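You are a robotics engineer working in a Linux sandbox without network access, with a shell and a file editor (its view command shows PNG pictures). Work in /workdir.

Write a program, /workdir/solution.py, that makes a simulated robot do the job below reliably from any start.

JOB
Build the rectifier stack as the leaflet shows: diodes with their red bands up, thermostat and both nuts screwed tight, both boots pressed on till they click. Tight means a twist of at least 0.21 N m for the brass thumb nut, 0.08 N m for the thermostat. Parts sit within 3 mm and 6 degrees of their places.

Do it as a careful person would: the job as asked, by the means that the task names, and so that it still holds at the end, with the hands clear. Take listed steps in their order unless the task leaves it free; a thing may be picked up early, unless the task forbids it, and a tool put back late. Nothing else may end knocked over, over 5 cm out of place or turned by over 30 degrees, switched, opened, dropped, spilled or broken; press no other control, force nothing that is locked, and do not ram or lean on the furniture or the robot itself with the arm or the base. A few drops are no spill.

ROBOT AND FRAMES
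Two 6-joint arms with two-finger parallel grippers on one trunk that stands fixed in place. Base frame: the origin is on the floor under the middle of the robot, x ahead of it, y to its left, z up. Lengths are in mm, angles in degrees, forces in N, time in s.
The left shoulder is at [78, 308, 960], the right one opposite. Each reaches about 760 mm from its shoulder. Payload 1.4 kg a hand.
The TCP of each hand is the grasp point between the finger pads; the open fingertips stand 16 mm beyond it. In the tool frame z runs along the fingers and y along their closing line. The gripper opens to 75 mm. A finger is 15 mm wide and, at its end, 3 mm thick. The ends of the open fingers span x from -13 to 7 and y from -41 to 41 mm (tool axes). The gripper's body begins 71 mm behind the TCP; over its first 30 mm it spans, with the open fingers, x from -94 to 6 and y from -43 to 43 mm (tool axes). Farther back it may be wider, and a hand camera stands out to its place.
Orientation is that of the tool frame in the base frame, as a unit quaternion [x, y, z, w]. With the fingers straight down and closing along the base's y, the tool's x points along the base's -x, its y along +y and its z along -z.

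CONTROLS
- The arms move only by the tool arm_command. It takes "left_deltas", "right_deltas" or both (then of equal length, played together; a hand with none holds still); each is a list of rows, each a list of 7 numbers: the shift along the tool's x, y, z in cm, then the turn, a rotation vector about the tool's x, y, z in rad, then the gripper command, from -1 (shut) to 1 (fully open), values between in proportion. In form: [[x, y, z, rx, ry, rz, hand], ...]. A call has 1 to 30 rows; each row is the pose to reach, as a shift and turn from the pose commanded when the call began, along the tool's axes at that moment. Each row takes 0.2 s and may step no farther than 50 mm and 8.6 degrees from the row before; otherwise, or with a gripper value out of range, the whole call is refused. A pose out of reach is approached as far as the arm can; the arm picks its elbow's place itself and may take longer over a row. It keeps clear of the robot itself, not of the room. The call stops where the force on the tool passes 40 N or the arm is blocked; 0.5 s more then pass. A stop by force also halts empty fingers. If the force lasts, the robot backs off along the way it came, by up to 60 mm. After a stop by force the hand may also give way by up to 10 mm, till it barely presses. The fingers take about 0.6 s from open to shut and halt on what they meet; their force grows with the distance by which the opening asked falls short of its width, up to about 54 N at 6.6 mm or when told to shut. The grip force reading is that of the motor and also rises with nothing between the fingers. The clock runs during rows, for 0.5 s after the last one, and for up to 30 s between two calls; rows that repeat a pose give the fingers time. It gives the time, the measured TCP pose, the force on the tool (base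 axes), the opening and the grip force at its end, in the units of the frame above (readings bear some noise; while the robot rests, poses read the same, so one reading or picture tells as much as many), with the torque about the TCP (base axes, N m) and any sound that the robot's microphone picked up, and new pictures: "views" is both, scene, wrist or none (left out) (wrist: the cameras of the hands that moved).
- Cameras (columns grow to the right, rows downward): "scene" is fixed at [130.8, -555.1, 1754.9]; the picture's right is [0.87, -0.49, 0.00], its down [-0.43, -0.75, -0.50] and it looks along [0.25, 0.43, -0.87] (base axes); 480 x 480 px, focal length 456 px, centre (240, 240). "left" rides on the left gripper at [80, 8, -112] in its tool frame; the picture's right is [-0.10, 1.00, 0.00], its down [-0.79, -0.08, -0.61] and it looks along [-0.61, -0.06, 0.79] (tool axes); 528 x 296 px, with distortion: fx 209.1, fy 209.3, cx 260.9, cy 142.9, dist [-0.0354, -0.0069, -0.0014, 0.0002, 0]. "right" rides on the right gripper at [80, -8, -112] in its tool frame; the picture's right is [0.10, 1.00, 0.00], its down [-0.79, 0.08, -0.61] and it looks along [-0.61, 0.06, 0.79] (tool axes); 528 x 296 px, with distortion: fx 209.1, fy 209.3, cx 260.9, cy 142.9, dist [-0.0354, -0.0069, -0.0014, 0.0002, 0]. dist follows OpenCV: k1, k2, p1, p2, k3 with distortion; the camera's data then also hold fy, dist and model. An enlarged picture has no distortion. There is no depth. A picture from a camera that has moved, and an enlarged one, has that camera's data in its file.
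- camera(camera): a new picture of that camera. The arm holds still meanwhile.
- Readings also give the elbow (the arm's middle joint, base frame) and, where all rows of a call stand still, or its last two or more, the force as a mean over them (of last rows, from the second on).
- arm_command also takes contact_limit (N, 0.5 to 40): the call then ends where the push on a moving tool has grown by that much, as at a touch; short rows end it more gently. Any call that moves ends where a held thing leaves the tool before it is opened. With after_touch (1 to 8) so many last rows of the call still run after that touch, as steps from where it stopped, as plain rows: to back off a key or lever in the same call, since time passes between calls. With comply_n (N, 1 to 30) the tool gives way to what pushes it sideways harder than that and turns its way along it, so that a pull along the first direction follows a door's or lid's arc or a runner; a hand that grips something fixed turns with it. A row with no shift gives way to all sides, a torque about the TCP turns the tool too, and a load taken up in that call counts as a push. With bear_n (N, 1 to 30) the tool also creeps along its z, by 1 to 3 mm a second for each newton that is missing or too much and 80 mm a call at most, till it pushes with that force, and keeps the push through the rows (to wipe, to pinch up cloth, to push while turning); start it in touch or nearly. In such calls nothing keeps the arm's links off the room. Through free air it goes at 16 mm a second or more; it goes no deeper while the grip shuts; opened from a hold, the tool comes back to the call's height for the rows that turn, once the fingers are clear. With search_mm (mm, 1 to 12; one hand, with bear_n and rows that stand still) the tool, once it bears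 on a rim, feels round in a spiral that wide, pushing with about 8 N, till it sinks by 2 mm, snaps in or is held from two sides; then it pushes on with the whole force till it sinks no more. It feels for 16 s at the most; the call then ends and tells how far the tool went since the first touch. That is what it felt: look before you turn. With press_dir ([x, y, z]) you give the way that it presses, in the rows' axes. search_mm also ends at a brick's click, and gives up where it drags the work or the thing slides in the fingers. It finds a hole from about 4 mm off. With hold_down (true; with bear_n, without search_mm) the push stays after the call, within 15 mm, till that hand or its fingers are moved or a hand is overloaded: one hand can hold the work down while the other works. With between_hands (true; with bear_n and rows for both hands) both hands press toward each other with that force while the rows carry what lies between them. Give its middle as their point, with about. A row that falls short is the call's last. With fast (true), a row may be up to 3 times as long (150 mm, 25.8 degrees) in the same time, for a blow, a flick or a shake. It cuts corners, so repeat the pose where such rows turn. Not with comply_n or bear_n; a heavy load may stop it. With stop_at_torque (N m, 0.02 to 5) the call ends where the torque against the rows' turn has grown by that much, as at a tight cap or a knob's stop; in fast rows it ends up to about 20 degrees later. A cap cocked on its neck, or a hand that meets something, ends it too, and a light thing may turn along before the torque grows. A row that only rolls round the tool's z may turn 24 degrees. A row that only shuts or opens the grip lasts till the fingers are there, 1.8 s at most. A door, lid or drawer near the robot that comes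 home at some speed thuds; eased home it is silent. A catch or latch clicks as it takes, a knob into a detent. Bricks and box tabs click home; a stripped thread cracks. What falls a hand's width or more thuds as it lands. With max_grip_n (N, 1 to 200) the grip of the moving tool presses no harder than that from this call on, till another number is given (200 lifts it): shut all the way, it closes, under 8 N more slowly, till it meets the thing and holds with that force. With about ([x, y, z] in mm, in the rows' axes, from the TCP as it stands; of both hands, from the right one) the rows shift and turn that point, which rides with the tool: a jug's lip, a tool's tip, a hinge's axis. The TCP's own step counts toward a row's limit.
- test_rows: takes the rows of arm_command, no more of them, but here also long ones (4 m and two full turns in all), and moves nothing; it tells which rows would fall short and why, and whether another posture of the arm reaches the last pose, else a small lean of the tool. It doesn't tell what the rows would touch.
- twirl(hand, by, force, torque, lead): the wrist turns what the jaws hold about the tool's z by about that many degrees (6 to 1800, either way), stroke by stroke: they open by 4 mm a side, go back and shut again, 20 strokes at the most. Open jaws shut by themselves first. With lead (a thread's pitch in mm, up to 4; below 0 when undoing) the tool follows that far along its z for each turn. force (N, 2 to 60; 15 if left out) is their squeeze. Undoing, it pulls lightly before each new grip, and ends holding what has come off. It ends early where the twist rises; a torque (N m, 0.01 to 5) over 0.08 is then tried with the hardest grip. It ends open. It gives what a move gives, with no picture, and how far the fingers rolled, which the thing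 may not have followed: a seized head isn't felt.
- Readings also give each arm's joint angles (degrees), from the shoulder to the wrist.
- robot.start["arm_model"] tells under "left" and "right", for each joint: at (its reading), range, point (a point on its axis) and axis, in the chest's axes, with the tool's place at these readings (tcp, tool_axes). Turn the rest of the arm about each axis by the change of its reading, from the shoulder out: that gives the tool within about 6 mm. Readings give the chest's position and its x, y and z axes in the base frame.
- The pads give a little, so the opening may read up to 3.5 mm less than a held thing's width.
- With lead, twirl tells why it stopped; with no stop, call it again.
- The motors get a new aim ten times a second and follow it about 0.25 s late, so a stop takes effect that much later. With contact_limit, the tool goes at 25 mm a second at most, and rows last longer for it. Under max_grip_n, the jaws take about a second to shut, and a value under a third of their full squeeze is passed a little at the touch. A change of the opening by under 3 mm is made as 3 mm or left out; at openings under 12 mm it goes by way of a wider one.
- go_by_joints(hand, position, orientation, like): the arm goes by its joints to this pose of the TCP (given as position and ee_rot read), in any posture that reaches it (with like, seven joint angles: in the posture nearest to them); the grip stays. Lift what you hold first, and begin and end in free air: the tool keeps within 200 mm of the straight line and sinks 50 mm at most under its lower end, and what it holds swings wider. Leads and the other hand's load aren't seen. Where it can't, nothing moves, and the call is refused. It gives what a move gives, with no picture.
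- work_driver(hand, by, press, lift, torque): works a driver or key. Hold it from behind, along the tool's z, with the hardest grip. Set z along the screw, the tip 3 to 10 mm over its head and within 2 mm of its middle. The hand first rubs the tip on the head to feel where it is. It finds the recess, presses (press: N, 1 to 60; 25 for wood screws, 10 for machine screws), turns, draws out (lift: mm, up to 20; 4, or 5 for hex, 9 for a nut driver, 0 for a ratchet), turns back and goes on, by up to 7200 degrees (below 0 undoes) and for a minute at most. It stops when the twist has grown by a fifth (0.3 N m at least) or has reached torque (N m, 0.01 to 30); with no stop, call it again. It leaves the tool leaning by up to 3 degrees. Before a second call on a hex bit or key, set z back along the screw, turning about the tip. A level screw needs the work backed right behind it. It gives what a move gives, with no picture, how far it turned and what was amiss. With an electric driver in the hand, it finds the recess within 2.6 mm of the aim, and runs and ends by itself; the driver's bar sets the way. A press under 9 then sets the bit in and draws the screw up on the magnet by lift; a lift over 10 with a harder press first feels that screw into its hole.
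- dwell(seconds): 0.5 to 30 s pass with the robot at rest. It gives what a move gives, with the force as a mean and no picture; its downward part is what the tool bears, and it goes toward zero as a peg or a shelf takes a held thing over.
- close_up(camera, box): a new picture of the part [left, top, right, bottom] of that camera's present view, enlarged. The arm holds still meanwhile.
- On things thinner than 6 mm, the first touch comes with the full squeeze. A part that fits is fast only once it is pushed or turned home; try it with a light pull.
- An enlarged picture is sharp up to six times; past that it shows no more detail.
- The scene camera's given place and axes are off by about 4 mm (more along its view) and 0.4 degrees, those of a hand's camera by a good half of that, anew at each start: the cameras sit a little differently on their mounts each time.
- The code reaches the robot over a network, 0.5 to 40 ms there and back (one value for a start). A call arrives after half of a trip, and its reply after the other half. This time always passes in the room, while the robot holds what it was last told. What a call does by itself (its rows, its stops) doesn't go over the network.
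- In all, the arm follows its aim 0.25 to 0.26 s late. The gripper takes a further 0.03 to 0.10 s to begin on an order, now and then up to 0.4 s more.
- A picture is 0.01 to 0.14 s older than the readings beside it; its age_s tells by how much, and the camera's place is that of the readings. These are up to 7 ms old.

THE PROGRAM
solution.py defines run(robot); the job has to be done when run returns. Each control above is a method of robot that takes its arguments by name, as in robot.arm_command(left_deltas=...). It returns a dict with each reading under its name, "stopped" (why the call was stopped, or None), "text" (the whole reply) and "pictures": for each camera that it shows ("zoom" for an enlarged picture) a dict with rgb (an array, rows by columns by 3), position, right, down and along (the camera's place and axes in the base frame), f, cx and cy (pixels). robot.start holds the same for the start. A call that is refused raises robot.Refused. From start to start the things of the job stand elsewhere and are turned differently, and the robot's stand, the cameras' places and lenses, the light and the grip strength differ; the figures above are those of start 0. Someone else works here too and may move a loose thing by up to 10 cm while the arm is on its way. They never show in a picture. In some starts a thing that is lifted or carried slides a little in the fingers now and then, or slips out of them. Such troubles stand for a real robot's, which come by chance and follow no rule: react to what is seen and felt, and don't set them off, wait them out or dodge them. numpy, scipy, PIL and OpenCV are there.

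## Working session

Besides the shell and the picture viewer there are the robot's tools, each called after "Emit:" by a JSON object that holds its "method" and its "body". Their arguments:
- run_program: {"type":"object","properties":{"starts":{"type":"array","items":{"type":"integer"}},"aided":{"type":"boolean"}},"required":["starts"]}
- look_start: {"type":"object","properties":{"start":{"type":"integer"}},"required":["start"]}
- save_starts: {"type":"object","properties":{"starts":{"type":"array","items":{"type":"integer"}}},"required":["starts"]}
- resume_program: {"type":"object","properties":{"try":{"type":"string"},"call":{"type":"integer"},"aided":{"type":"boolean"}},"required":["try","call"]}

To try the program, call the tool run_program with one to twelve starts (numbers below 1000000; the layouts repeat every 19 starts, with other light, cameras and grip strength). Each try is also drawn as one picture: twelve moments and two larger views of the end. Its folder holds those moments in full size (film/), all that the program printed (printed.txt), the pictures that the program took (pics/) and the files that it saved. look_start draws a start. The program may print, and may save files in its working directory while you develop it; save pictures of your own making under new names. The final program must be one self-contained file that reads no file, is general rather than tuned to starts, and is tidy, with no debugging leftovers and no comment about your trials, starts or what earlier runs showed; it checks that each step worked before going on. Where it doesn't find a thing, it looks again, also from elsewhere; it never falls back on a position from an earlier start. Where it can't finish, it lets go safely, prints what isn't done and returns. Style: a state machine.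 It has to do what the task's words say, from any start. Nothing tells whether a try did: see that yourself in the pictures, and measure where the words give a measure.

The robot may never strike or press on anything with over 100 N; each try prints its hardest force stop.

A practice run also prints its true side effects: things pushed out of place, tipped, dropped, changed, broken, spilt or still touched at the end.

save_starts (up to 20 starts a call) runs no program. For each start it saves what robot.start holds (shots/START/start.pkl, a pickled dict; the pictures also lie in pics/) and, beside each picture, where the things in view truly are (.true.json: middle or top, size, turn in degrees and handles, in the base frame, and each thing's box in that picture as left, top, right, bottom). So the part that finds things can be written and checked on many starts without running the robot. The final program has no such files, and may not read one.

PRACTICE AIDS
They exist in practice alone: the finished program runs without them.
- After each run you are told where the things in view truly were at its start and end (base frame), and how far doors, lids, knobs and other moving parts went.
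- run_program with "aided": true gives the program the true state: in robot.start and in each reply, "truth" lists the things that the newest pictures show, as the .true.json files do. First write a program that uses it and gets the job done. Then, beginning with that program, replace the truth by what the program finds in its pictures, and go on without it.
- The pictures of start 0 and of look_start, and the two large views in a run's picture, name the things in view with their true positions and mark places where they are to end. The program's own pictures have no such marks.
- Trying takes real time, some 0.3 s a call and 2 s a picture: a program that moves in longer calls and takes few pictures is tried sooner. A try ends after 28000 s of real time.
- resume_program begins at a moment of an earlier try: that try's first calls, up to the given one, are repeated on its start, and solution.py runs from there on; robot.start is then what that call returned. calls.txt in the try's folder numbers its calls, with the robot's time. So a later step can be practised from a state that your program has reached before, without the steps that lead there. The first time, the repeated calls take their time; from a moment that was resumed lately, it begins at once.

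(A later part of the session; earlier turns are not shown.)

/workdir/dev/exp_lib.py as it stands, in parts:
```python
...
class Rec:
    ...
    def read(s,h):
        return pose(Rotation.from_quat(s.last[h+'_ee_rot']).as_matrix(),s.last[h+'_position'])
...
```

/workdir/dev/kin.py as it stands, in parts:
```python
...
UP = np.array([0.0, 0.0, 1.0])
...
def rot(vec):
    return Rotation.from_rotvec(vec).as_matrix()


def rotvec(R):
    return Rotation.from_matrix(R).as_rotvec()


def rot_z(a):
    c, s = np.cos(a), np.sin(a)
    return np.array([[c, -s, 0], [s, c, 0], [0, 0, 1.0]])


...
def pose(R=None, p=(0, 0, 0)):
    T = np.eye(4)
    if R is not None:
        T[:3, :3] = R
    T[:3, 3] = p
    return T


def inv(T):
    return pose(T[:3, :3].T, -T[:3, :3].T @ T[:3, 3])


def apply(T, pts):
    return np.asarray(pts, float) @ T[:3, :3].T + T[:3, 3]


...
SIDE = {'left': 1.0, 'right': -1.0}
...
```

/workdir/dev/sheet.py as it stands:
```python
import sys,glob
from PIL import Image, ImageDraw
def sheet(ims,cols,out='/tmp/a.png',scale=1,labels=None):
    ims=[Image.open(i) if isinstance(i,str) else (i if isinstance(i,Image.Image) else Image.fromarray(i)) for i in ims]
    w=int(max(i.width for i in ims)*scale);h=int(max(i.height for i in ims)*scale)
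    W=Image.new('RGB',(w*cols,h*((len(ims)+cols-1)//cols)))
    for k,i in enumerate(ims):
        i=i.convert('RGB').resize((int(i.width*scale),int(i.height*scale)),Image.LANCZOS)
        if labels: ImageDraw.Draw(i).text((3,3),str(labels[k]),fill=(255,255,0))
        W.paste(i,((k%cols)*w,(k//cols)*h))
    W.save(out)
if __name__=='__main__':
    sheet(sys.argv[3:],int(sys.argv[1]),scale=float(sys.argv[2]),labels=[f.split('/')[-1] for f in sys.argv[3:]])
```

View /tmp/a.png

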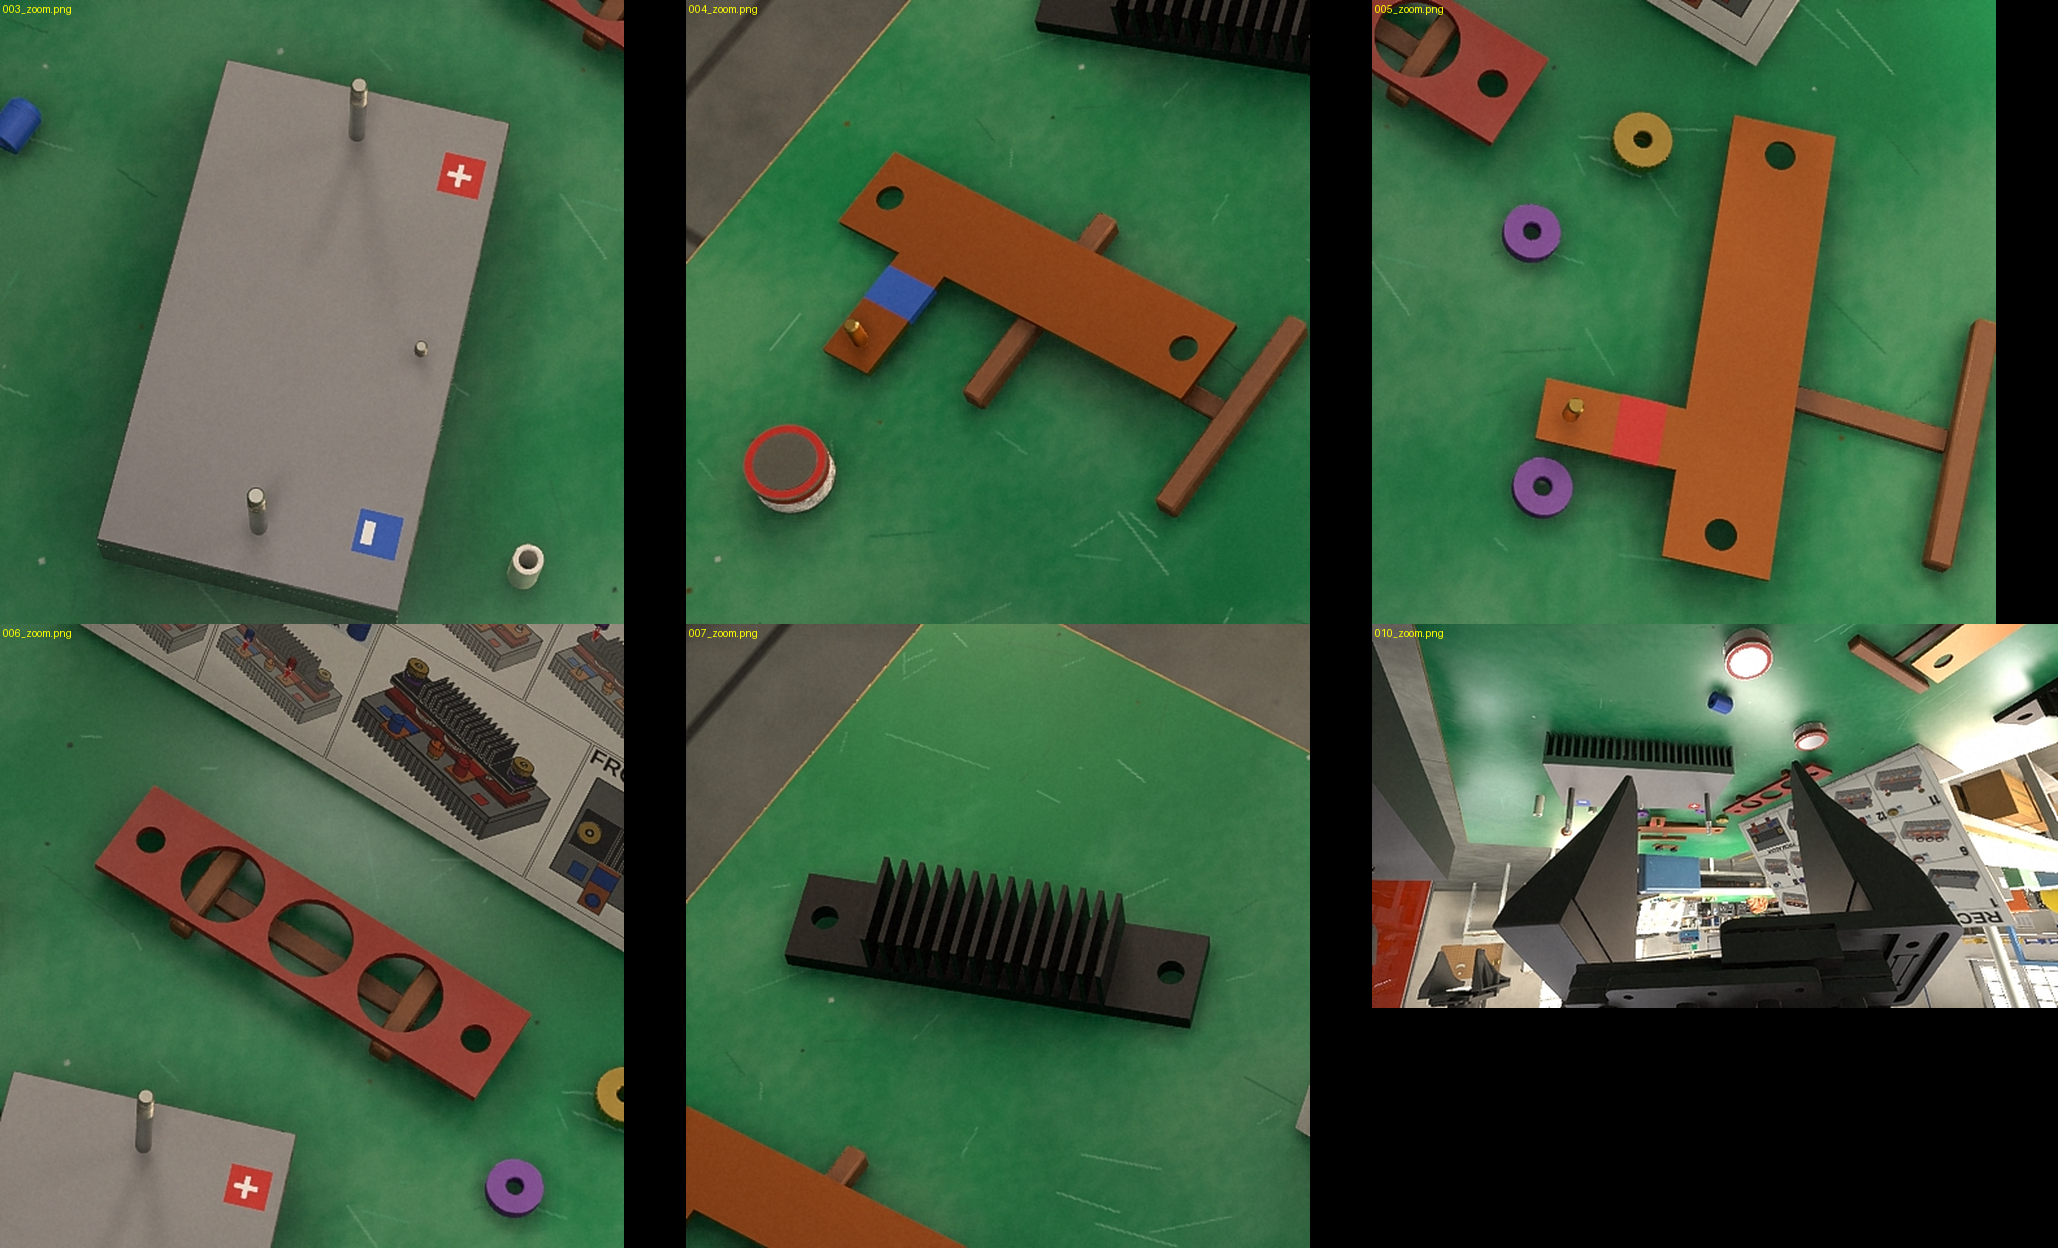

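```bash
cd /workdir/dev && cat > m1.py <<'E'
import numpy as np,cv2,json
np.set_printoptions(precision=1,suppress=True,linewidth=160)
def cam(n):
    return json.load(open(f'../runs/005_start16/pics/{n}_zoom.json'))
def meas(n,off,corn,L,W,pts,ups=()):
    c=cam(n); K=np.array([[c['f'],0,c['cx']],[0,c['f'],c['cy']],[0,0,1]])
    u=lambda p:(np.array(p,float)-off)/1.3
    obj=np.array([[-L/2,-W/2],[L/2,-W/2],[L/2,W/2],[-L/2,W/2]])
    H=cv2.getPerspectiveTransform(u(corn).astype('f4'),obj.astype('f4'))
    for k,p in pts.items(): print(n,k,cv2.perspectiveTransform(u(p).reshape(-1,1,2),H).ravel())
    ray=lambda p:(lambda q:np.array(c['along'])+(q[0]-c['cx'])/c['f']*np.array(c['right'])+(q[1]-c['cy'])/c['f']*np.array(c['down']))(u(p))
    r=[ray(p) for p in corn]; r=np.array([x/-x[2] for x in r])
    print(' z',c['position'][2]-L/np.mean([np.linalg.norm(r[0]-r[1]),np.linalg.norm(r[2]-r[3])]))
meas('003',[0,0],[(398,611),(508,123),(228,61),(98,540)],240,140,dict(stud=[(258,527),(358,135)],pin=[(421,354)],red=[(444,152),(486,161),(478,200),(437,190)],blue=[(359,509),(403,518),(395,561),(351,551)]))
meas('005',[1372,0],[(1735,116),(1662,555),(1769,579),(1835,137)],226,54,dict(hole=[(1780,155),(1720,534),(1765,155),(1795,155)],tab=[(1687,409),(1547,378),(1536,437),(1676,469)],band=[(1620,394),(1668,404),(1660,466),(1611,455)],post=[(1572,412)]))
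meas('004',[686,0],[(839,222),(1183,398),(1237,327),(895,152)],226,54,dict(hole=[(889,197),(1183,348)],tab=[(899,253),(823,351),(868,373),(945,277)],band=[(891,265),(936,287),(911,323),(864,300)],post=[(858,339)]))
meas('006',[0,624],[(95,865),(476,1097),(531,1016),(153,786)],226,54,dict(hole=[(151,839),(476,1038)],big=[(223,884),(311,938),(401,993),(268,938),(354,938)]))
meas('007',[686,624],[(785,955),(1190,1018),(1210,937),(809,874)],226,54,dict(hole=[(825,917),(1171,972)],fin=[(861,966),(1108,1004)]))
E
python3 m1.py
```

```text
003 stud [-97.7   0.6  97.3  -0.6]
003 pin [ -1.7 -54.1]
003 red [ 98.4 -43.   98.5 -63.7  78.4 -64.1  78.8 -43.9]
003 blue [-79.1 -42.4 -78.6 -62.9 -98.5 -63.7 -98.6 -43.2]
 z 775.8604237105194
005 hole [-97.3  -0.2  97.2  -0.3 -95.7  -8.  -99.    7.6]
005 tab [ 41.2 -26.6  41.1 -99.4  70.7 -99.4  71.2 -27.1]
005 band [ 41.1 -61.4  40.8 -36.5  71.4 -35.3  71.4 -60.5]
005 post [ 54.9 -83.8]
 z 749.7233687572473
004 hole [-99.    0.6  95.    0.3]
004 tab [ -73.5  -27.2  -72.7 -101.1  -43.7 -100.5  -43.1  -27.4]
004 band [-72.8 -35.9 -43.6 -35.4 -42.  -61.8 -72.4 -62.4]
004 post [-60.8 -85. ]
 z 686.0197893242685
006 hole [-97.8   1.3  96.1   0.7]
006 big [-54.5   0.7  -1.9   0.5  51.7   0.4 -19.8 -11.8  16.   12.9]
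 z 755.9267819937911
007 hole [-97.7   1.1  96.5   0.5]
007 fin [-71.  -26.5  66.8 -26.2]
 z 746.721287009784
```

```bash
cd /workdir/dev && cat > fit.py <<'E'

# ------------------------------------------------------------------ shapes


class Shape:
    """Sharp edges and solids of a rigid thing, in its own frame (z up)."""

    def __init__(self):
        self.lines, self.rings, self.cones, self.boxes, self.drums = [], [], [], [], []

    def loop(self, corners, z):
        pts = [(x, y, z) for x, y in corners]
        self.lines += list(zip(pts, pts[1:] + pts[:1]))
        return self

    def slab(self, corners, z0, z1):
        return self.loop(corners, z0).loop(corners, z1)

    def block(self, x0, x1, y0, y1, z0, z1):
        self.boxes.append((x0, y0, z0, x1, y1, z1))
        return self

    def ring(self, x, y, z, r):
        self.rings.append((x, y, z, r))
        return self

    def drum(self, x, y, r, z0, z1, rims=(0, 1)):
        self.drums.append((x, y, r, z0, z1))
        self.cones.append((x, y, r, z0, z1))
        for k in rims:
            self.ring(x, y, (z0, z1)[k], r)
        return self

    def add(self, other, x=0.0, y=0.0, z=0.0, edges=True):
        d = np.array([x, y, z])
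        if edges:
            self.lines += [(d + a, d + b) for a, b in other.lines]
            self.rings += [(a + x, b + y, c + z, r) for a, b, c, r in other.rings]
            self.cones += [(a + x, b + y, r, c + z, e + z) for a, b, r, c, e in other.cones]
        self.drums += [(a + x, b + y, r, c + z, e + z) for a, b, r, c, e in other.drums]
        self.boxes += [tuple(np.add(b, np.tile(d, 2))) for b in other.boxes]
        return self

    def outline(self, eye, step):
        """Points and directions of the edges that an eye at `eye` could see."""
        lines = list(self.lines)
        for x, y, r, z0, z1 in self.cones:
            dx, dy = eye[0] - x, eye[1] - y
            dist = np.hypot(dx, dy)
            if dist > 1.05 * r:
                for side in (-1, 1):
                    a = np.arctan2(dy, dx) + side * np.arccos(r / dist)
                    u, v = x + r * np.cos(a), y + r * np.sin(a)
                    lines.append(((u, v, z0), (u, v, z1)))
        pts, dirs = [], []
        for a, b in lines:
            a, d = np.asarray(a, float), np.subtract(b, a)
            length = np.linalg.norm(d)
            n = int(np.clip(length / step, 2, 40))
            pts.append(a + np.outer((np.arange(n) + 0.5) / n, d))
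            dirs.append(np.tile(d / length, (n, 1)))
        for x, y, z, r in self.rings:
            n = int(np.clip(2 * np.pi * r / step, 12, 64))
            a = np.arange(n) * 2 * np.pi / n
            pts.append(np.c_[x + r * np.cos(a), y + r * np.sin(a), np.full(n, z)])
            dirs.append(np.c_[-np.sin(a), np.cos(a), np.zeros(n)])
        pts, dirs = np.vstack(pts), np.vstack(dirs)
        seen = ~self.hides(eye, pts, -0.25)
        return pts[seen], dirs[seen]

    def hides(self, eye, pts, grow=0.0):
        """Which of the points lie behind one of the solids, each grown by `grow`."""
        d = pts - eye
        d = np.where(np.abs(d) < 1e-9, 1e-9, d)
        hidden = np.zeros(len(pts), bool)
        for box in self.boxes:
            t0 = (np.array(box[:3]) - grow - eye) / d
            t1 = (np.array(box[3:]) + grow - eye) / d
            near, far = np.minimum(t0, t1).max(1), np.maximum(t0, t1).min(1)
            hidden |= (near < far) & (near < 1) & (far > 0)
        flat = d[:, 0] ** 2 + d[:, 1] ** 2
        for x, y, r, z0, z1 in self.drums:
            ex, ey = eye[0] - x, eye[1] - y
            mid = -(ex * d[:, 0] + ey * d[:, 1]) / flat
            gap = mid ** 2 - (ex * ex + ey * ey - (r + grow) ** 2) / flat
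            half = np.sqrt(np.maximum(gap, 0))
            t0, t1 = (z0 - grow - eye[2]) / d[:, 2], (z1 + grow - eye[2]) / d[:, 2]
            near = np.maximum(mid - half, np.minimum(t0, t1))
            far = np.minimum(mid + half, np.maximum(t0, t1))
            hidden |= (gap > 0) & (near < far) & (near < 1) & (far > 0)
        return hidden


def rect(x0, x1, y0, y1):
    return [(x0, y0), (x1, y0), (x1, y1), (x0, y1)]


# ---------------------------------------------------------------- pictures


class View:
    """An undistorted picture with the pose that its camera is taken to have."""

    def __init__(self, picture, T):
        self.rgb = np.ascontiguousarray(picture['rgb'])
        self.smooth = cv2.GaussianBlur(self.rgb.astype(np.float32), (0, 0), 0.7)
        self.f = float(picture['f'])
        self.centre = np.array([picture['cx'], picture['cy']], float) - 0.5
        self.height, self.width = self.rgb.shape[:2]
        self.T = T
        self.blocked = np.zeros((self.height, self.width), bool)
        self._tensor = None

    @property
    def eye(self):
        return self.T[:3, 3]

    def project(self, pts):
        """Pixels and depths of points."""
        c = (np.asarray(pts, float) - self.eye) @ self.T[:3, :3]
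        depth = c[..., 2]
        return self.centre + self.f * c[..., :2] / np.maximum(depth, 1.0)[..., None], depth

    def rays(self, px):
        xy = (np.asarray(px, float) - self.centre) / self.f
        return np.concatenate([xy, np.ones(xy.shape[:-1] + (1,))], -1) @ self.T[:3, :3].T

    def on_plane(self, px, z):
        ray = self.rays(px)
        return self.eye + ray * ((z - self.eye[2]) / np.minimum(ray[..., 2], -1e-3))[..., None]

    def shows(self, pts, margin=3):
        px, depth = self.project(pts)
        ok = (depth > 30) & (px > margin).all(-1) & (px < (self.width - 1 - margin, self.height - 1 - margin)).all(-1)
        at = np.where(ok[..., None], px, 0).round().astype(int)
        return ok & ~self.blocked[at[..., 1], at[..., 0]]

    def sample(self, px, image=None):
        px = np.asarray(px, np.float32)
        grid = px.reshape(-1, px.shape[-2], 2) if px.ndim > 2 else px.reshape(1, -1, 2)
        out = cv2.remap(self.smooth if image is None else image, grid, None, cv2.INTER_LINEAR,
                        borderMode=cv2.BORDER_REPLICATE)
        return out.reshape(px.shape[:-1] + out.shape[2:])

    def edge_maps(self):
        """Saturated edge strength across each of twelve directions."""
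        if self._tensor is None:
            img = cv2.GaussianBlur(self.smooth, (0, 0), 0.9)
            img = img / np.sqrt(img.mean(2, keepdims=True) / 160 + 0.2)
            gx, gy = (cv2.Sobel(img, cv2.CV_32F, *o, scale=0.125) for o in ((1, 0), (0, 1)))
            xx, xy, yy = (gx * gx).sum(2), (gx * gy).sum(2), (gy * gy).sum(2)
            maps = []
            for a in np.arange(12) * np.pi / 12:
                c, s = float(np.cos(a)), float(np.sin(a))
                across = c * c * xx + 2 * c * s * xy + s * s * yy
                g = np.maximum(across - 3 * (xx + yy - across), 0)
                maps.append(np.where(self.blocked, 0.15, g / (g + 30)).astype(np.float32))
            self._tensor = maps
        return self._tensor


# ------------------------------------------------ fitting shapes to pictures


def visible_edges(view, shape, T, others=(), spacing=5.0):
    """Edge points of a shape at pose T that the view shows, with their pixels and normals."""
    eye = apply(inv(T), view.eye)
    step = spacing * max(np.linalg.norm(eye), 100.0) / view.f
    pts, dirs = shape.outline(eye, step)
    pts, dirs = apply(T, pts), dirs @ T[:3, :3].T
    ok = view.shows(pts)
    for other, where in others:
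        back = inv(where)
        ok &= ~other.hides(apply(back, view.eye), apply(back, pts), 1.0)
    pts, dirs = pts[ok], dirs[ok]
    px = view.project(pts)[0]
    along = view.project(pts + 0.1 * dirs)[0] - px
    along /= np.linalg.norm(along, axis=1, keepdims=True) + 1e-9
    return pts, px, np.c_[along[:, 1], -along[:, 0]]


def find_edges(view, px, normal, reach):
    """Offset along each normal to the best colour step, and how clear that step is."""
    s = np.arange(-reach - 1.5, reach + 1.51, 0.5)
    line = px[:, None] + s[None, :, None] * normal[:, None]
    along = np.c_[-normal[:, 1], normal[:, 0]][:, None]
    profile = sum(view.sample(line + k * along) for k in (-1.6, 0, 1.6)) / 3
    slope = np.linalg.norm(profile[:, 4:] - profile[:, :-4], axis=2) / 2
    level = np.sqrt(profile[:, 2:-2].mean(2) / 160 + 0.2)
    s = s[2:-2]
    peak = np.zeros_like(slope, bool)
    peak[:, 1:-1] = (slope[:, 1:-1] >= slope[:, :-2]) & (slope[:, 1:-1] > slope[:, 2:])
    g = (slope / level) ** 2
    clear = g / (g + 40)
    merit = np.where(peak, clear * g ** 0.1 * np.exp(-0.8 * (s / reach) ** 2), 0)
    k = np.clip(merit.argmax(1), 1, len(s) - 2)
    rows = np.arange(len(px))
    a, b, c = slope[rows, k - 1], slope[rows, k], slope[rows, k + 1]
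    nudge = np.clip(0.25 * (a - c) / np.minimum(a - 2 * b + c, -1e-6), -0.25, 0.25)
    return s[k] + nudge, np.where(merit.max(1) > 0, clear[rows, k], 0)


def twist(T, move, pivot):
    """T after a shift move[:3] and a turn move[3:] about the pivot, both in base axes."""
    R = rot(move[3:])
    return pose(R, pivot + move[:3] - R @ pivot) @ T


class Fit:
    """A fitted pose, the share of edge points that agree with it, and its spread."""

    def __init__(self, T, share=0.0, count=0, cov=None, pivot=None, cost=0.0):
        self.T, self.share, self.count, self.cov, self.pivot, self.cost = T, share, count, cov, pivot, cost

    @property
    def merit(self):
        return self.share - 0.006 * self.cost

    def spread(self, point):
        """Standard deviations (x, y, z) of where the fit puts a point."""
        if self.cov is None:
            return np.full(3, np.inf)
        J = np.c_[np.eye(3), np.cross(np.eye(3), point - self.pivot).T]
        return np.sqrt(np.diag(J @ self.cov @ J.T))


def refine(views, shape, guess, sigma, pivot, others=(), start=None, reaches=(5, 3.5, 2.5, 2, 2)):
    """Robust least-squares fit of a shape's edges; sigma holds the doubt in the guess (mm, degrees)."""
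    prior = np.diag(1 / (np.asarray(sigma, float) * np.repeat([1, np.pi / 180], 3)) ** 2)
    move = np.zeros(6) if start is None else start.copy()
    for reach in reaches:
        T = twist(guess, move, pivot)
        rows, offsets, clears = [], [], []
        for view in views:
            pts, px, normal = visible_edges(view, shape, T, others)
            if len(pts) < 3:
                continue
            offset, clear = find_edges(view, px, normal, reach)
            depth = view.project(pts)[1]
            across = np.c_[normal, -(normal * (px - view.centre)).sum(1) / view.f] * (view.f / depth)[:, None]
            across = across @ view.T[:3, :3].T
            rows.append(np.c_[across, np.cross(pts - pivot - move[:3], across)])
            offsets.append(offset)
            clears.append(clear)
        if sum(map(len, rows)) < 10:
            return Fit(T)
        J, offset, clear = np.vstack(rows), np.concatenate(offsets), np.concatenate(clears)
        step = np.zeros(6)
        for scale in (reach / 2, reach / 3, reach / 4, reach / 5):
            w = clear / (1 + ((offset - J @ step) / scale) ** 2) ** 2 / 0.6 ** 2
            H = J.T @ (w[:, None] * J) + prior
            step = np.linalg.solve(H, J.T @ (w * offset) - prior @ move)
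        move += step
    agree = clear * np.exp(-0.5 * ((offset - J @ step) / 0.7) ** 2)
    return Fit(twist(guess, move, pivot), agree.mean(), len(agree), np.linalg.inv(H), pivot,
               min(move @ prior @ move, 60.0))


def best_shifts(view, shape, T, others, reach, count):
    """The shifts in the picture (pixels) at which the shape's edges match best."""
    pts, px, normal = visible_edges(view, shape, T, others)
    if len(pts) < 10:
        return [], None
    keep = np.linspace(0, len(pts) - 1, min(len(pts), 260)).astype(int)
    maps = [np.pad(m, reach, constant_values=0.1) for m in view.edge_maps()]
    bins = (np.arctan2(normal[keep, 1], normal[keep, 0]) * 12 / np.pi).round().astype(int) % 12
    total = np.zeros((2 * reach + 1,) * 2, np.float32)
    for (u, v), k in zip(px[keep].round().astype(int), bins):
        total += maps[k][v:v + 2 * reach + 1, u:u + 2 * reach + 1]
    total /= len(keep)
    tops = np.argwhere(total >= cv2.dilate(total, np.ones((7, 7), np.uint8)))
    tops = tops[np.argsort(-total[tops[:, 0], tops[:, 1]])[:count]]
    return [(total[v, u], np.array([u, v]) - reach) for v, u in tops], pts.mean(0)


def locate(views, shape, guess, sigma, pivot=None, others=(), reach=25, turns=(0,), tries=3):
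    """Search `reach` pixels around the guess, at each of the turns about the vertical, then refine."""
    view = views[0]
    pivot = guess[:3, 3] if pivot is None else pivot
    doubt = np.diag((np.asarray(sigma, float) * np.repeat([1, np.pi / 180], 3)) ** 2)
    starts = []
    for turn in np.radians(turns):
        base = np.r_[np.cross(turn * UP, pivot - guess[:3, 3]), turn * UP]
        shifts, middle = best_shifts(view, shape, twist(guess, base, pivot), others, int(reach), tries)
        for score, shift in shifts:
            at = view.project(middle)[0]
            basis = np.r_[np.eye(3), np.cross(np.eye(3), middle - pivot)]
            J = ((view.project(middle + 0.01 * basis)[0] - at) / 0.01).T
            starts.append((score, base + doubt @ J.T @ np.linalg.solve(J @ doubt @ J.T + 0.01 * np.eye(2), shift)))
    starts = [s for _, s in sorted(starts, key=lambda s: -s[0])[:tries]] + [np.zeros(6)]
    fits = [refine(views, shape, guess, sigma, pivot, others, s, (8, 6, 4, 3, 2.5, 2, 2)) for s in starts]
    return max(fits, key=lambda f: f.merit)
E
cat > dv.py <<'E'
import pickle,cv2,glob,sys,os,json
import numpy as np
np.set_printoptions(precision=2,suppress=True,linewidth=180)
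from sheet import sheet
def load(*names):
    g=sys._getframe(1).f_globals
    for n in names: exec(compile(open('/workdir/dev/'+n+'.py').read(),n+'.py','exec'),g)
def campose(p):
    R=np.c_[p['right'],p['down'],p['along']]; u,_,vt=np.linalg.svd(R)
    T=np.eye(4);T[:3,:3]=u@vt;T[:3,3]=p['position'];return T
def draw(view,items,k=2,ve=None):
    im=cv2.resize(view.rgb,None,fx=k,fy=k,interpolation=cv2.INTER_CUBIC)
    b=cv2.resize(view.blocked.astype('u1'),None,fx=k,fy=k,interpolation=cv2.INTER_NEAREST)
    cs,_=cv2.findContours(b,cv2.RETR_LIST,cv2.CHAIN_APPROX_NONE); cv2.drawContours(im,cs,-1,(90,90,255),1)
    cols=[(255,255,0),(0,255,255),(255,0,255),(255,255,255)]
    for i,px in enumerate(items):
        for u,v in (px+.5)*k-.5: cv2.circle(im,(int(round(u*16)),int(round(v*16))),12,cols[i%4],-1,cv2.LINE_AA,4)
    return im
E
cat > c1.py <<'E'
from dv import *
load('kin','fit')
def sink(H=40,S=97):
    s=Shape().slab(rect(-120,120,-70,70),0,H).block(-120,120,-70,70,0,H)
    s.lines=s.lines[4:]+[s.lines[1],s.lines[3]]
    for x in (-1,1):
        s.drum(x*S,0,4,H,109,rims=(0,)).ring(x*S,0,110,3)
        s.loop(rect(x*88-10,x*88+10,-63,-43),H)
    s.drum(0,-54,3,H,H+8)
    return s
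out={}
for run,(x,y,yaw) in (('005_start16',(404,-81,18)),('005_start12',(402,-93,-1))):
    L=pickle.load(open(f'../runs/{run}/log.pkl','rb'))
    T0=pose(rot_z(np.radians(yaw)),(x,y,730)); ims=[];res=[]
    for e in L:
        if e[0]!='close_up' or e[1]['camera']=='scene': continue
        p=e[2]['pictures']['zoom']; v=View(p,campose(p)); h=e[1]['camera']
        res.append((h,e,v))
    for h in SIDE:
        A=np.array([v.rgb.mean(2) for hh,e,v in res if hh==h]); 
        m=(np.percentile(A,85,axis=0)<105)&(A.std(0)<38)
        n,lab,st,_=cv2.connectedComponentsWithStats(m.astype('u1')); m=lab==1+st[1:,4].argmax()
        m=cv2.dilate(m.astype('u1'),np.ones((7,7),'u1'))>0
        for hh,e,v in res:
            if hh==h: v.blocked=m
    rows=[]
    for h,e,v in res:
        f=locate([v],sink(),T0,[8,8,8,4,4,4],pivot=v.eye,reach=40,turns=(-4,0,4),tries=5)
        Tc=T0@inv(f.T)@v.T
        rows.append((h,e[3],e[5],v.T,Tc,f.share,f.count,f.spread(v.eye),e[4][h]))
        if len(rows)%8==1: ims.append(draw(v,[visible_edges(v,sink(),f.T)[1]],1.2))
    out[run]=rows
    print(np.array([r[5] for r in rows]))
    if run.endswith('16'): sheet(ims[:12],3)
pickle.dump(out,open('/tmp/cal.pkl','wb'))
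E
sed -i '1a import cv2' kin.py; time python3 c1.py
```

```text
[0.7  0.71 0.71 0.76 0.79 0.51 0.49 0.52 0.49 0.65 0.51 0.7  0.78 0.78 0.75 0.67 0.71 0.68 0.7  0.71 0.7  0.7  0.71 0.7  0.77 0.74 0.7  0.79 0.77 0.78 0.77 0.75 0.78 0.79 0.68
 0.82 0.67 0.73 0.71 0.66 0.7  0.72 0.74 0.73 0.74 0.71 0.74 0.73 0.69 0.77 0.72 0.77 0.8  0.76 0.79 0.76 0.8  0.73 0.73 0.74 0.76 0.77 0.71 0.71 0.72 0.68 0.73 0.71 0.74 0.69
 0.79 0.67 0.7  0.72 0.72 0.73 0.74 0.74 0.71 0.74 0.72 0.73 0.75 0.76 0.82 0.77 0.76 0.77 0.78 0.79 0.68 0.71]
[0.68 0.71 0.74 0.72 0.83 0.69 0.67 0.65 0.66 0.66 0.65 0.7  0.76 0.79 0.77 0.76 0.68 0.69 0.7  0.7  0.66 0.68 0.68 0.72 0.75 0.78 0.73 0.81 0.82 0.83 0.83 0.8  0.82 0.8  0.72
 0.76 0.7  0.72 0.76 0.75 0.74 0.74 0.73 0.72 0.66 0.77 0.67 0.69 0.65 0.63 0.71 0.64 0.67 0.66 0.68 0.68 0.67 0.68 0.6  0.63 0.7  0.7  0.69 0.69 0.65 0.69 0.69 0.69 0.65 0.69
 0.7  0.77 0.67 0.65 0.66 0.69 0.64 0.66 0.64 0.66 0.68 0.71 0.63 0.67 0.75 0.77 0.78 0.76 0.76 0.74 0.71 0.77]
real	0m31.503s
user	0m29.410s
sys	0m2.069s
```

View /tmp/a.png

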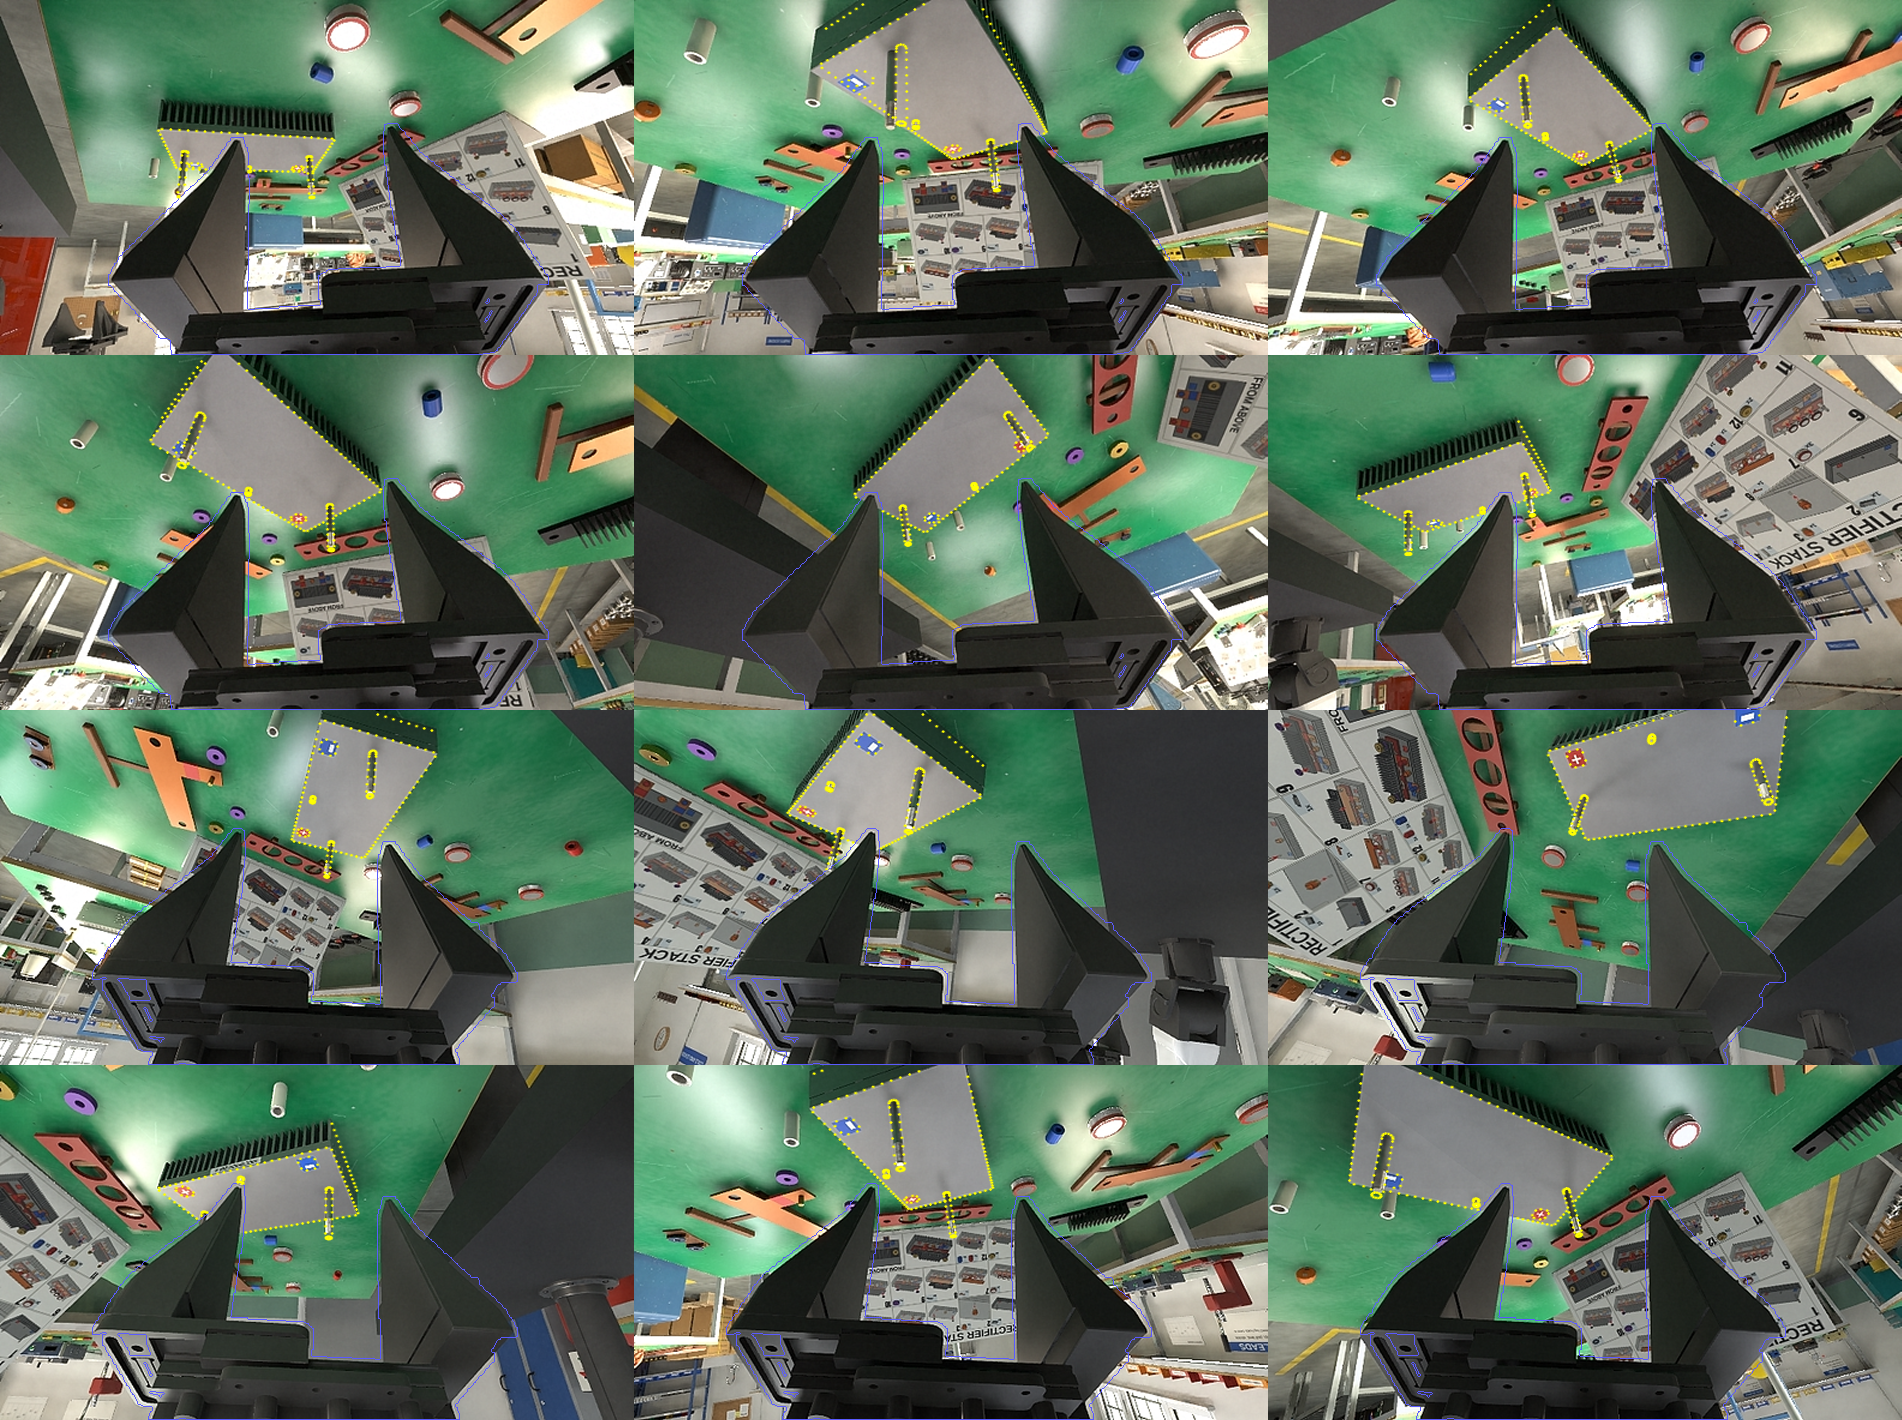

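```bash
cd /workdir/dev && cat > c2.py <<'E'
from dv import *
load('kin','fit')
P=dict(H=42,S=97,top=110,r=4,tr=3,lx=88,ly=53,lw=10,py=54,ph=8,pr=3,sy=0,ch=1)
def sink(H,S,top,r,tr,lx,ly,lw,py,ph,pr,sy,ch):
    s=Shape().slab(rect(-120,120,-70,70),0,H).block(-120,120,-70,70,0,H)
    s.lines=s.lines[4:]
    for x in (-1,1):
        s.drum(x*S,sy,r,H,top-ch,rims=(0,)).ring(x*S,sy,top,tr)
        s.loop(rect(x*lx-lw,x*lx+lw,-ly-lw,-ly+lw),H)
    s.drum(0,-py,pr,H,H+ph)
    return s
cal=pickle.load(open('/tmp/cal.pkl','rb'))
V=[]
for run,(x,y,yaw) in (('005_start16',(404,-81,18)),('005_start12',(402,-93,-1))):
    L=pickle.load(open(f'../runs/{run}/log.pkl','rb'))
    es=[e for e in L if e[0]=='close_up' and e[1]['camera']!='scene']
    T0=pose(rot_z(np.radians(yaw)),(x,y,730))
    for e,r in zip(es,cal[run]):
        if r[1]=='cal' and r[5]>.68 and np.linalg.norm(r[4][:3,3]-T0[:3,3])<400:
            v=View(e[2]['pictures']['zoom'],r[4]); v.blocked[125:]=True; V.append([v,T0])
print(len(V))
def ev(P,upd=False):
    s=sink(**P); t=0
    for x in V:
        f=refine([x[0]],s,x[1],[8,8,8,4,4,4],x[0].eye,reaches=(3,2)); t+=f.share
        if upd:x[1]=f.T
    return t/len(V)
ev(P,True);ev(P,True)
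for it in range(2):
  for k in P:
    if k=='H':continue
    ds=np.array([-2,-1,-.5,0,.5,1,2])/(1+it)*(.5 if k in('r','tr','pr','ch','lw') else 1)
    sc=np.array([ev({**P,k:P[k]+d}) for d in ds]); i=sc.argmax(); P[k]+=ds[i]; ev(P,True)
    if it: print(k,P[k],(sc*100).round(1))
for H in (38,39,40,41,42,43,44,45,46):
    s=sink(**P); s.lines+=[((x,-70,P['H']-H),(x,70,P['H']-H)) for x in (-120,120)]
    print(H,round(np.mean([refine([v],s,T,[8,8,8,4,4,4],v.eye,reaches=(2,)).share for v,T in V]),4),end='; ')
E
time python3 c2.py
```

```text
25
S 97.5 [82.5 84.5 85.1 85.2 84.8 84.1 81.5]
top 107.5 [85.  85.3 85.2 85.2 85.  84.8 84.3]
r 3.75 [82.7 84.6 85.1 85.2 85.  84.5 82.5]
tr 2.625 [83.9 84.6 85.  85.2 85.3 85.2 84.6]
lx 88.25 [84.4 85.1 85.3 85.3 85.1 84.8 84.1]
ly 53.25 [84.7 85.2 85.3 85.3 85.2 84.9 84.2]
lw 10.125 [84.5 85.1 85.2 85.3 85.3 85.2 84.8]
py 53.5 [84.6 85.1 85.3 85.3 85.2 85.1 84.5]
ph 7.75 [84.8 85.2 85.3 85.2 85.2 85.2 84.9]
pr 2.125 [84.7 85.1 85.2 85.2 85.3 85.2 85. ]
sy 0.0 [83.4 84.9 85.2 85.3 85.1 84.7 83.1]
ch 1.0 [85.4 85.3 85.3 85.3 85.3 85.3 85.3]
38 0.8348; 39 0.8365; 40 0.8385; 41 0.8402; 42 0.8421; 43 0.8444; 44 0.8461; 45 0.8476; 46 0.8484; 
real	0m20.322s
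user	0m20.338s
sys	0m0.164s
```

```bash
cd /workdir/dev && sed -i 's/def sink(H=40,S=97)/def sink(H=45,S=97.5)/; s/s.drum(x\*S,0,4,H,109,rims=(0,)).ring(x\*S,0,110,3)/s.drum(x*S,0,3.8,H,109,rims=(0,)).ring(x*S,0,110,2.8)/; s/x\*88-10,x\*88+10,-63,-43/x*88.3-10,x*88.3+10,-63.3,-43.3/; s/s.drum(0,-54,3,H,H+8)/s.drum(0,-53.5,2.3,H,H+8)/' c1.py && python3 c1.py >/dev/null; cat > c3.py <<'E'
from dv import *
load('kin','fit')
from scipy.optimize import least_squares
cal=pickle.load(open('/tmp/cal.pkl','rb'))
for run,rows in cal.items():
  for h in SIDE:
    rs=[r for r in rows if r[0]==h and r[5]>.66]
    print(run,h,len(rs),np.mean([r[5] for r in rs]).round(2))
    for r in rs[:(16 if run.endswith('16') and h=='left' else 4)]:
        st=r[2]; q=np.radians(np.delete(st[h+'_joint angles'],2))
        Tt=pose(Rotation.from_quat(st[h+'_ee_rot']).as_matrix(),st[h+'_position'])
        M=inv(Tt)@r[3]; Ttrue=r[4]@inv(M)
        print(r[1][-3:],np.degrees(q).round(0),'dp',(Ttrue[:3,3]-Tt[:3,3]).round(1),'drot',np.degrees(rotvec(Ttrue[:3,:3]@Tt[:3,:3].T)).round(1),'cmd-read',(r[8][:3,3]-Tt[:3,3]).round(1),r[7].max().round(1))
    print(M)
E
python3 c3.py
```

```text
005_start16 left 46 0.79
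cal [  9. -14. 134.  34.  67. -35.] dp [ 1.9  2.8 -3.7] drot [ 4.1 -0.5 -3.3] cmd-read [-0.1  0.2  0. ] 3.0
cal [ 45. -17. 130.  42.  84.  -5.] dp [ 3.9  7.1 -5.9] drot [ 4.5 -2.5 -3.5] cmd-read [0.1 0.1 0.1] 1.8
cal [ 23.  12.  88.  74.  68. -62.] dp [ 2.9  3.6 -2.8] drot [ 3.2 -1.3 -4.2] cmd-read [ 0.  -0.8  0.4] 2.3
cal [ 29.   1. 114.  44.  69. -20.] dp [ 1.6  5.3 -4.9] drot [ 4.1 -1.9 -3.5] cmd-read [ 0.3  0.2 -0.1] 2.6
cal [ 44.  17.  89.  54.  92. -42.] dp [ 5.   4.5 -2.2] drot [ 4.3 -1.3 -4.2] cmd-read [-0.6  0.3 -0.5] 1.9
cal [ 67.  22.  97.  40. 113.  59.] dp [ 2.8  7.7 -8. ] drot [ 5.1 -2.8 -3.6] cmd-read [ 0.4 -0.1  0.1] 0.6
all [ 66.  23.  96.  40. 113.  58.] dp [ 1.5  7.2 -8.1] drot [ 5.1 -2.7 -3.7] cmd-read [ 0.1 -0.2 -0.2] 0.6
all [ 65.  22.  98.  39. 113.  58.] dp [ 1.8  7.4 -8.2] drot [ 5.2 -2.6 -3.7] cmd-read [-0.2  0.6  0.6] 0.6
all [ 65.  22. 100.  38. 113.  58.] dp [ 2.   6.9 -8.1] drot [ 5.1 -2.7 -3.7] cmd-read [-0.3 -0.5 -0.8] 0.5
all [ 66.  21. 101.  38. 113.  58.] dp [ 4.   8.6 -8.9] drot [ 5.1 -2.7 -3.5] cmd-read [-0.3 -0.3  1.2] 0.5
all [ 67.  22.  99.  38. 113.  59.] dp [ 4.   8.6 -8.3] drot [ 5.  -2.7 -3.5] cmd-read [ 0.4 -0.2  0.5] 0.5
cal [ 47. -14. 137.  26.  87.  -3.] dp [ 4.7  6.5 -6.6] drot [ 4.9 -2.6 -3. ] cmd-read [ 0.2 -0.6  0.5] 1.8
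cal [ 42.  10. 107.  46.  73.  -9.] dp [ 1.8  6.1 -6.1] drot [ 3.9 -2.6 -3.9] cmd-read [-0.3  0.2 -0.1] 1.4
cal [ 49.  31.  83.  47. 103.  -4.] dp [ 2.4  5.8 -2.1] drot [ 5.  -1.4 -4. ] cmd-read [-0.2  0.4 -0.8] 0.6
cal [ 40.  19.  96.  45.  82. -71.] dp [ 5.7  4.5 -3.8] drot [ 4.1 -1.6 -3.9] cmd-read [ 0.3 -0.4  0.7] 1.0
cal [  7.  16.  94.  68.  60. -68.] dp [ 0.8  2.2 -3.1] drot [ 2.7 -0.8 -4. ] cmd-read [-0.5 -0.6  0.8] 4.3
[[  -0.1    -0.79   -0.61   80.44]
 [   1.     -0.08   -0.06    7.98]
 [   0.     -0.61    0.79 -111.25]
 [   0.      0.      0.      1.  ]]
005_start16 right 46 0.81
cal [ 15. -21. 121.  61.  73. -56.] dp [-0.9 -3.5  2.8] drot [-1.3 -2.   1.3] cmd-read [-0.2 -0.9 -0.4] 1.3
cal [ 11. -29. 137.  46.  69. -59.] dp [-1.7 -3.1  3.7] drot [-1.7 -2.   1. ] cmd-read [0.3 0.8 0.4] 1.0
cal [ 35. -27. 120.  64.  98.   9.] dp [-4.1 -1.5  4.9] drot [-1.6 -1.8  1.2] cmd-read [-0.3 -0.2 -0.3] 1.3
cal [ 46. -36. 146.  39. 104.  41.] dp [-5.5 -1.3  4.8] drot [-1.9 -2.   1.1] cmd-read [ 0.1 -0.6 -0.8] 0.8
[[   0.1    -0.79   -0.61   79.27]
 [   1.      0.08    0.06   -7.55]
 [   0.     -0.61    0.79 -112.11]
 [   0.      0.      0.      1.  ]]
005_start12 left 46 0.8
cal [ 12. -15. 134.  33.  68. -32.] dp [-3.1  2.6  4.8] drot [ 0.2 -1.7  0.9] cmd-read [-0.   0.  -0.1] 1.7
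cal [ 47. -15. 128.  41.  85.  -3.] dp [-3.4 -0.6  2.6] drot [-0.6 -1.6  0.7] cmd-read [0.3 0.4 0. ] 1.7
cal [ 25.  12.  87.  73.  68. -59.] dp [1.1 2.5 2.9] drot [ 0.1 -1.7  0.8] cmd-read [ 0.5 -0.7  0.3] 2.8
cal [ 31.   2. 114.  42.  70. -18.] dp [-2.6  1.3  1.5] drot [-0.2 -1.7  1. ] cmd-read [0.3 0.4 0.2] 1.2
[[  -0.1    -0.79   -0.61   79.42]
 [   1.     -0.07   -0.06    8.1 ]
 [   0.     -0.61    0.79 -111.3 ]
 [   0.      0.      0.      1.  ]]
005_start12 right 46 0.76
cal [ 12. -22. 122.  62.  72. -59.] dp [-0.3  2.1 -2. ] drot [-0.7 -0.2 -0.3] cmd-read [-0.3 -0.1 -0.4] 1.3
cal [  7. -30. 137.  48.  67. -62.] dp [-0.1  2.9 -2.8] drot [-0.6 -0.2 -0.5] cmd-read [ 0.2  0.6 -0.5] 1.1
cal [ 32. -29. 121.  65.  97.   6.] dp [ 2.2 -0.9 -3.5] drot [-0.5 -0.6 -0.2] cmd-read [ 0.3 -0.2  0.3] 1.5
cal [ 44. -40. 147.  40. 103.  39.] dp [ 5.2 -0.7 -4.1] drot [-0.9 -0.7 -0.3] cmd-read [ 0.1  0.1 -0.4] 1.1
[[   0.1    -0.79   -0.61   79.46]
 [   1.      0.08    0.06   -8.17]
 [   0.     -0.61    0.79 -112.3 ]
 [   0.      0.      0.      1.  ]]
```

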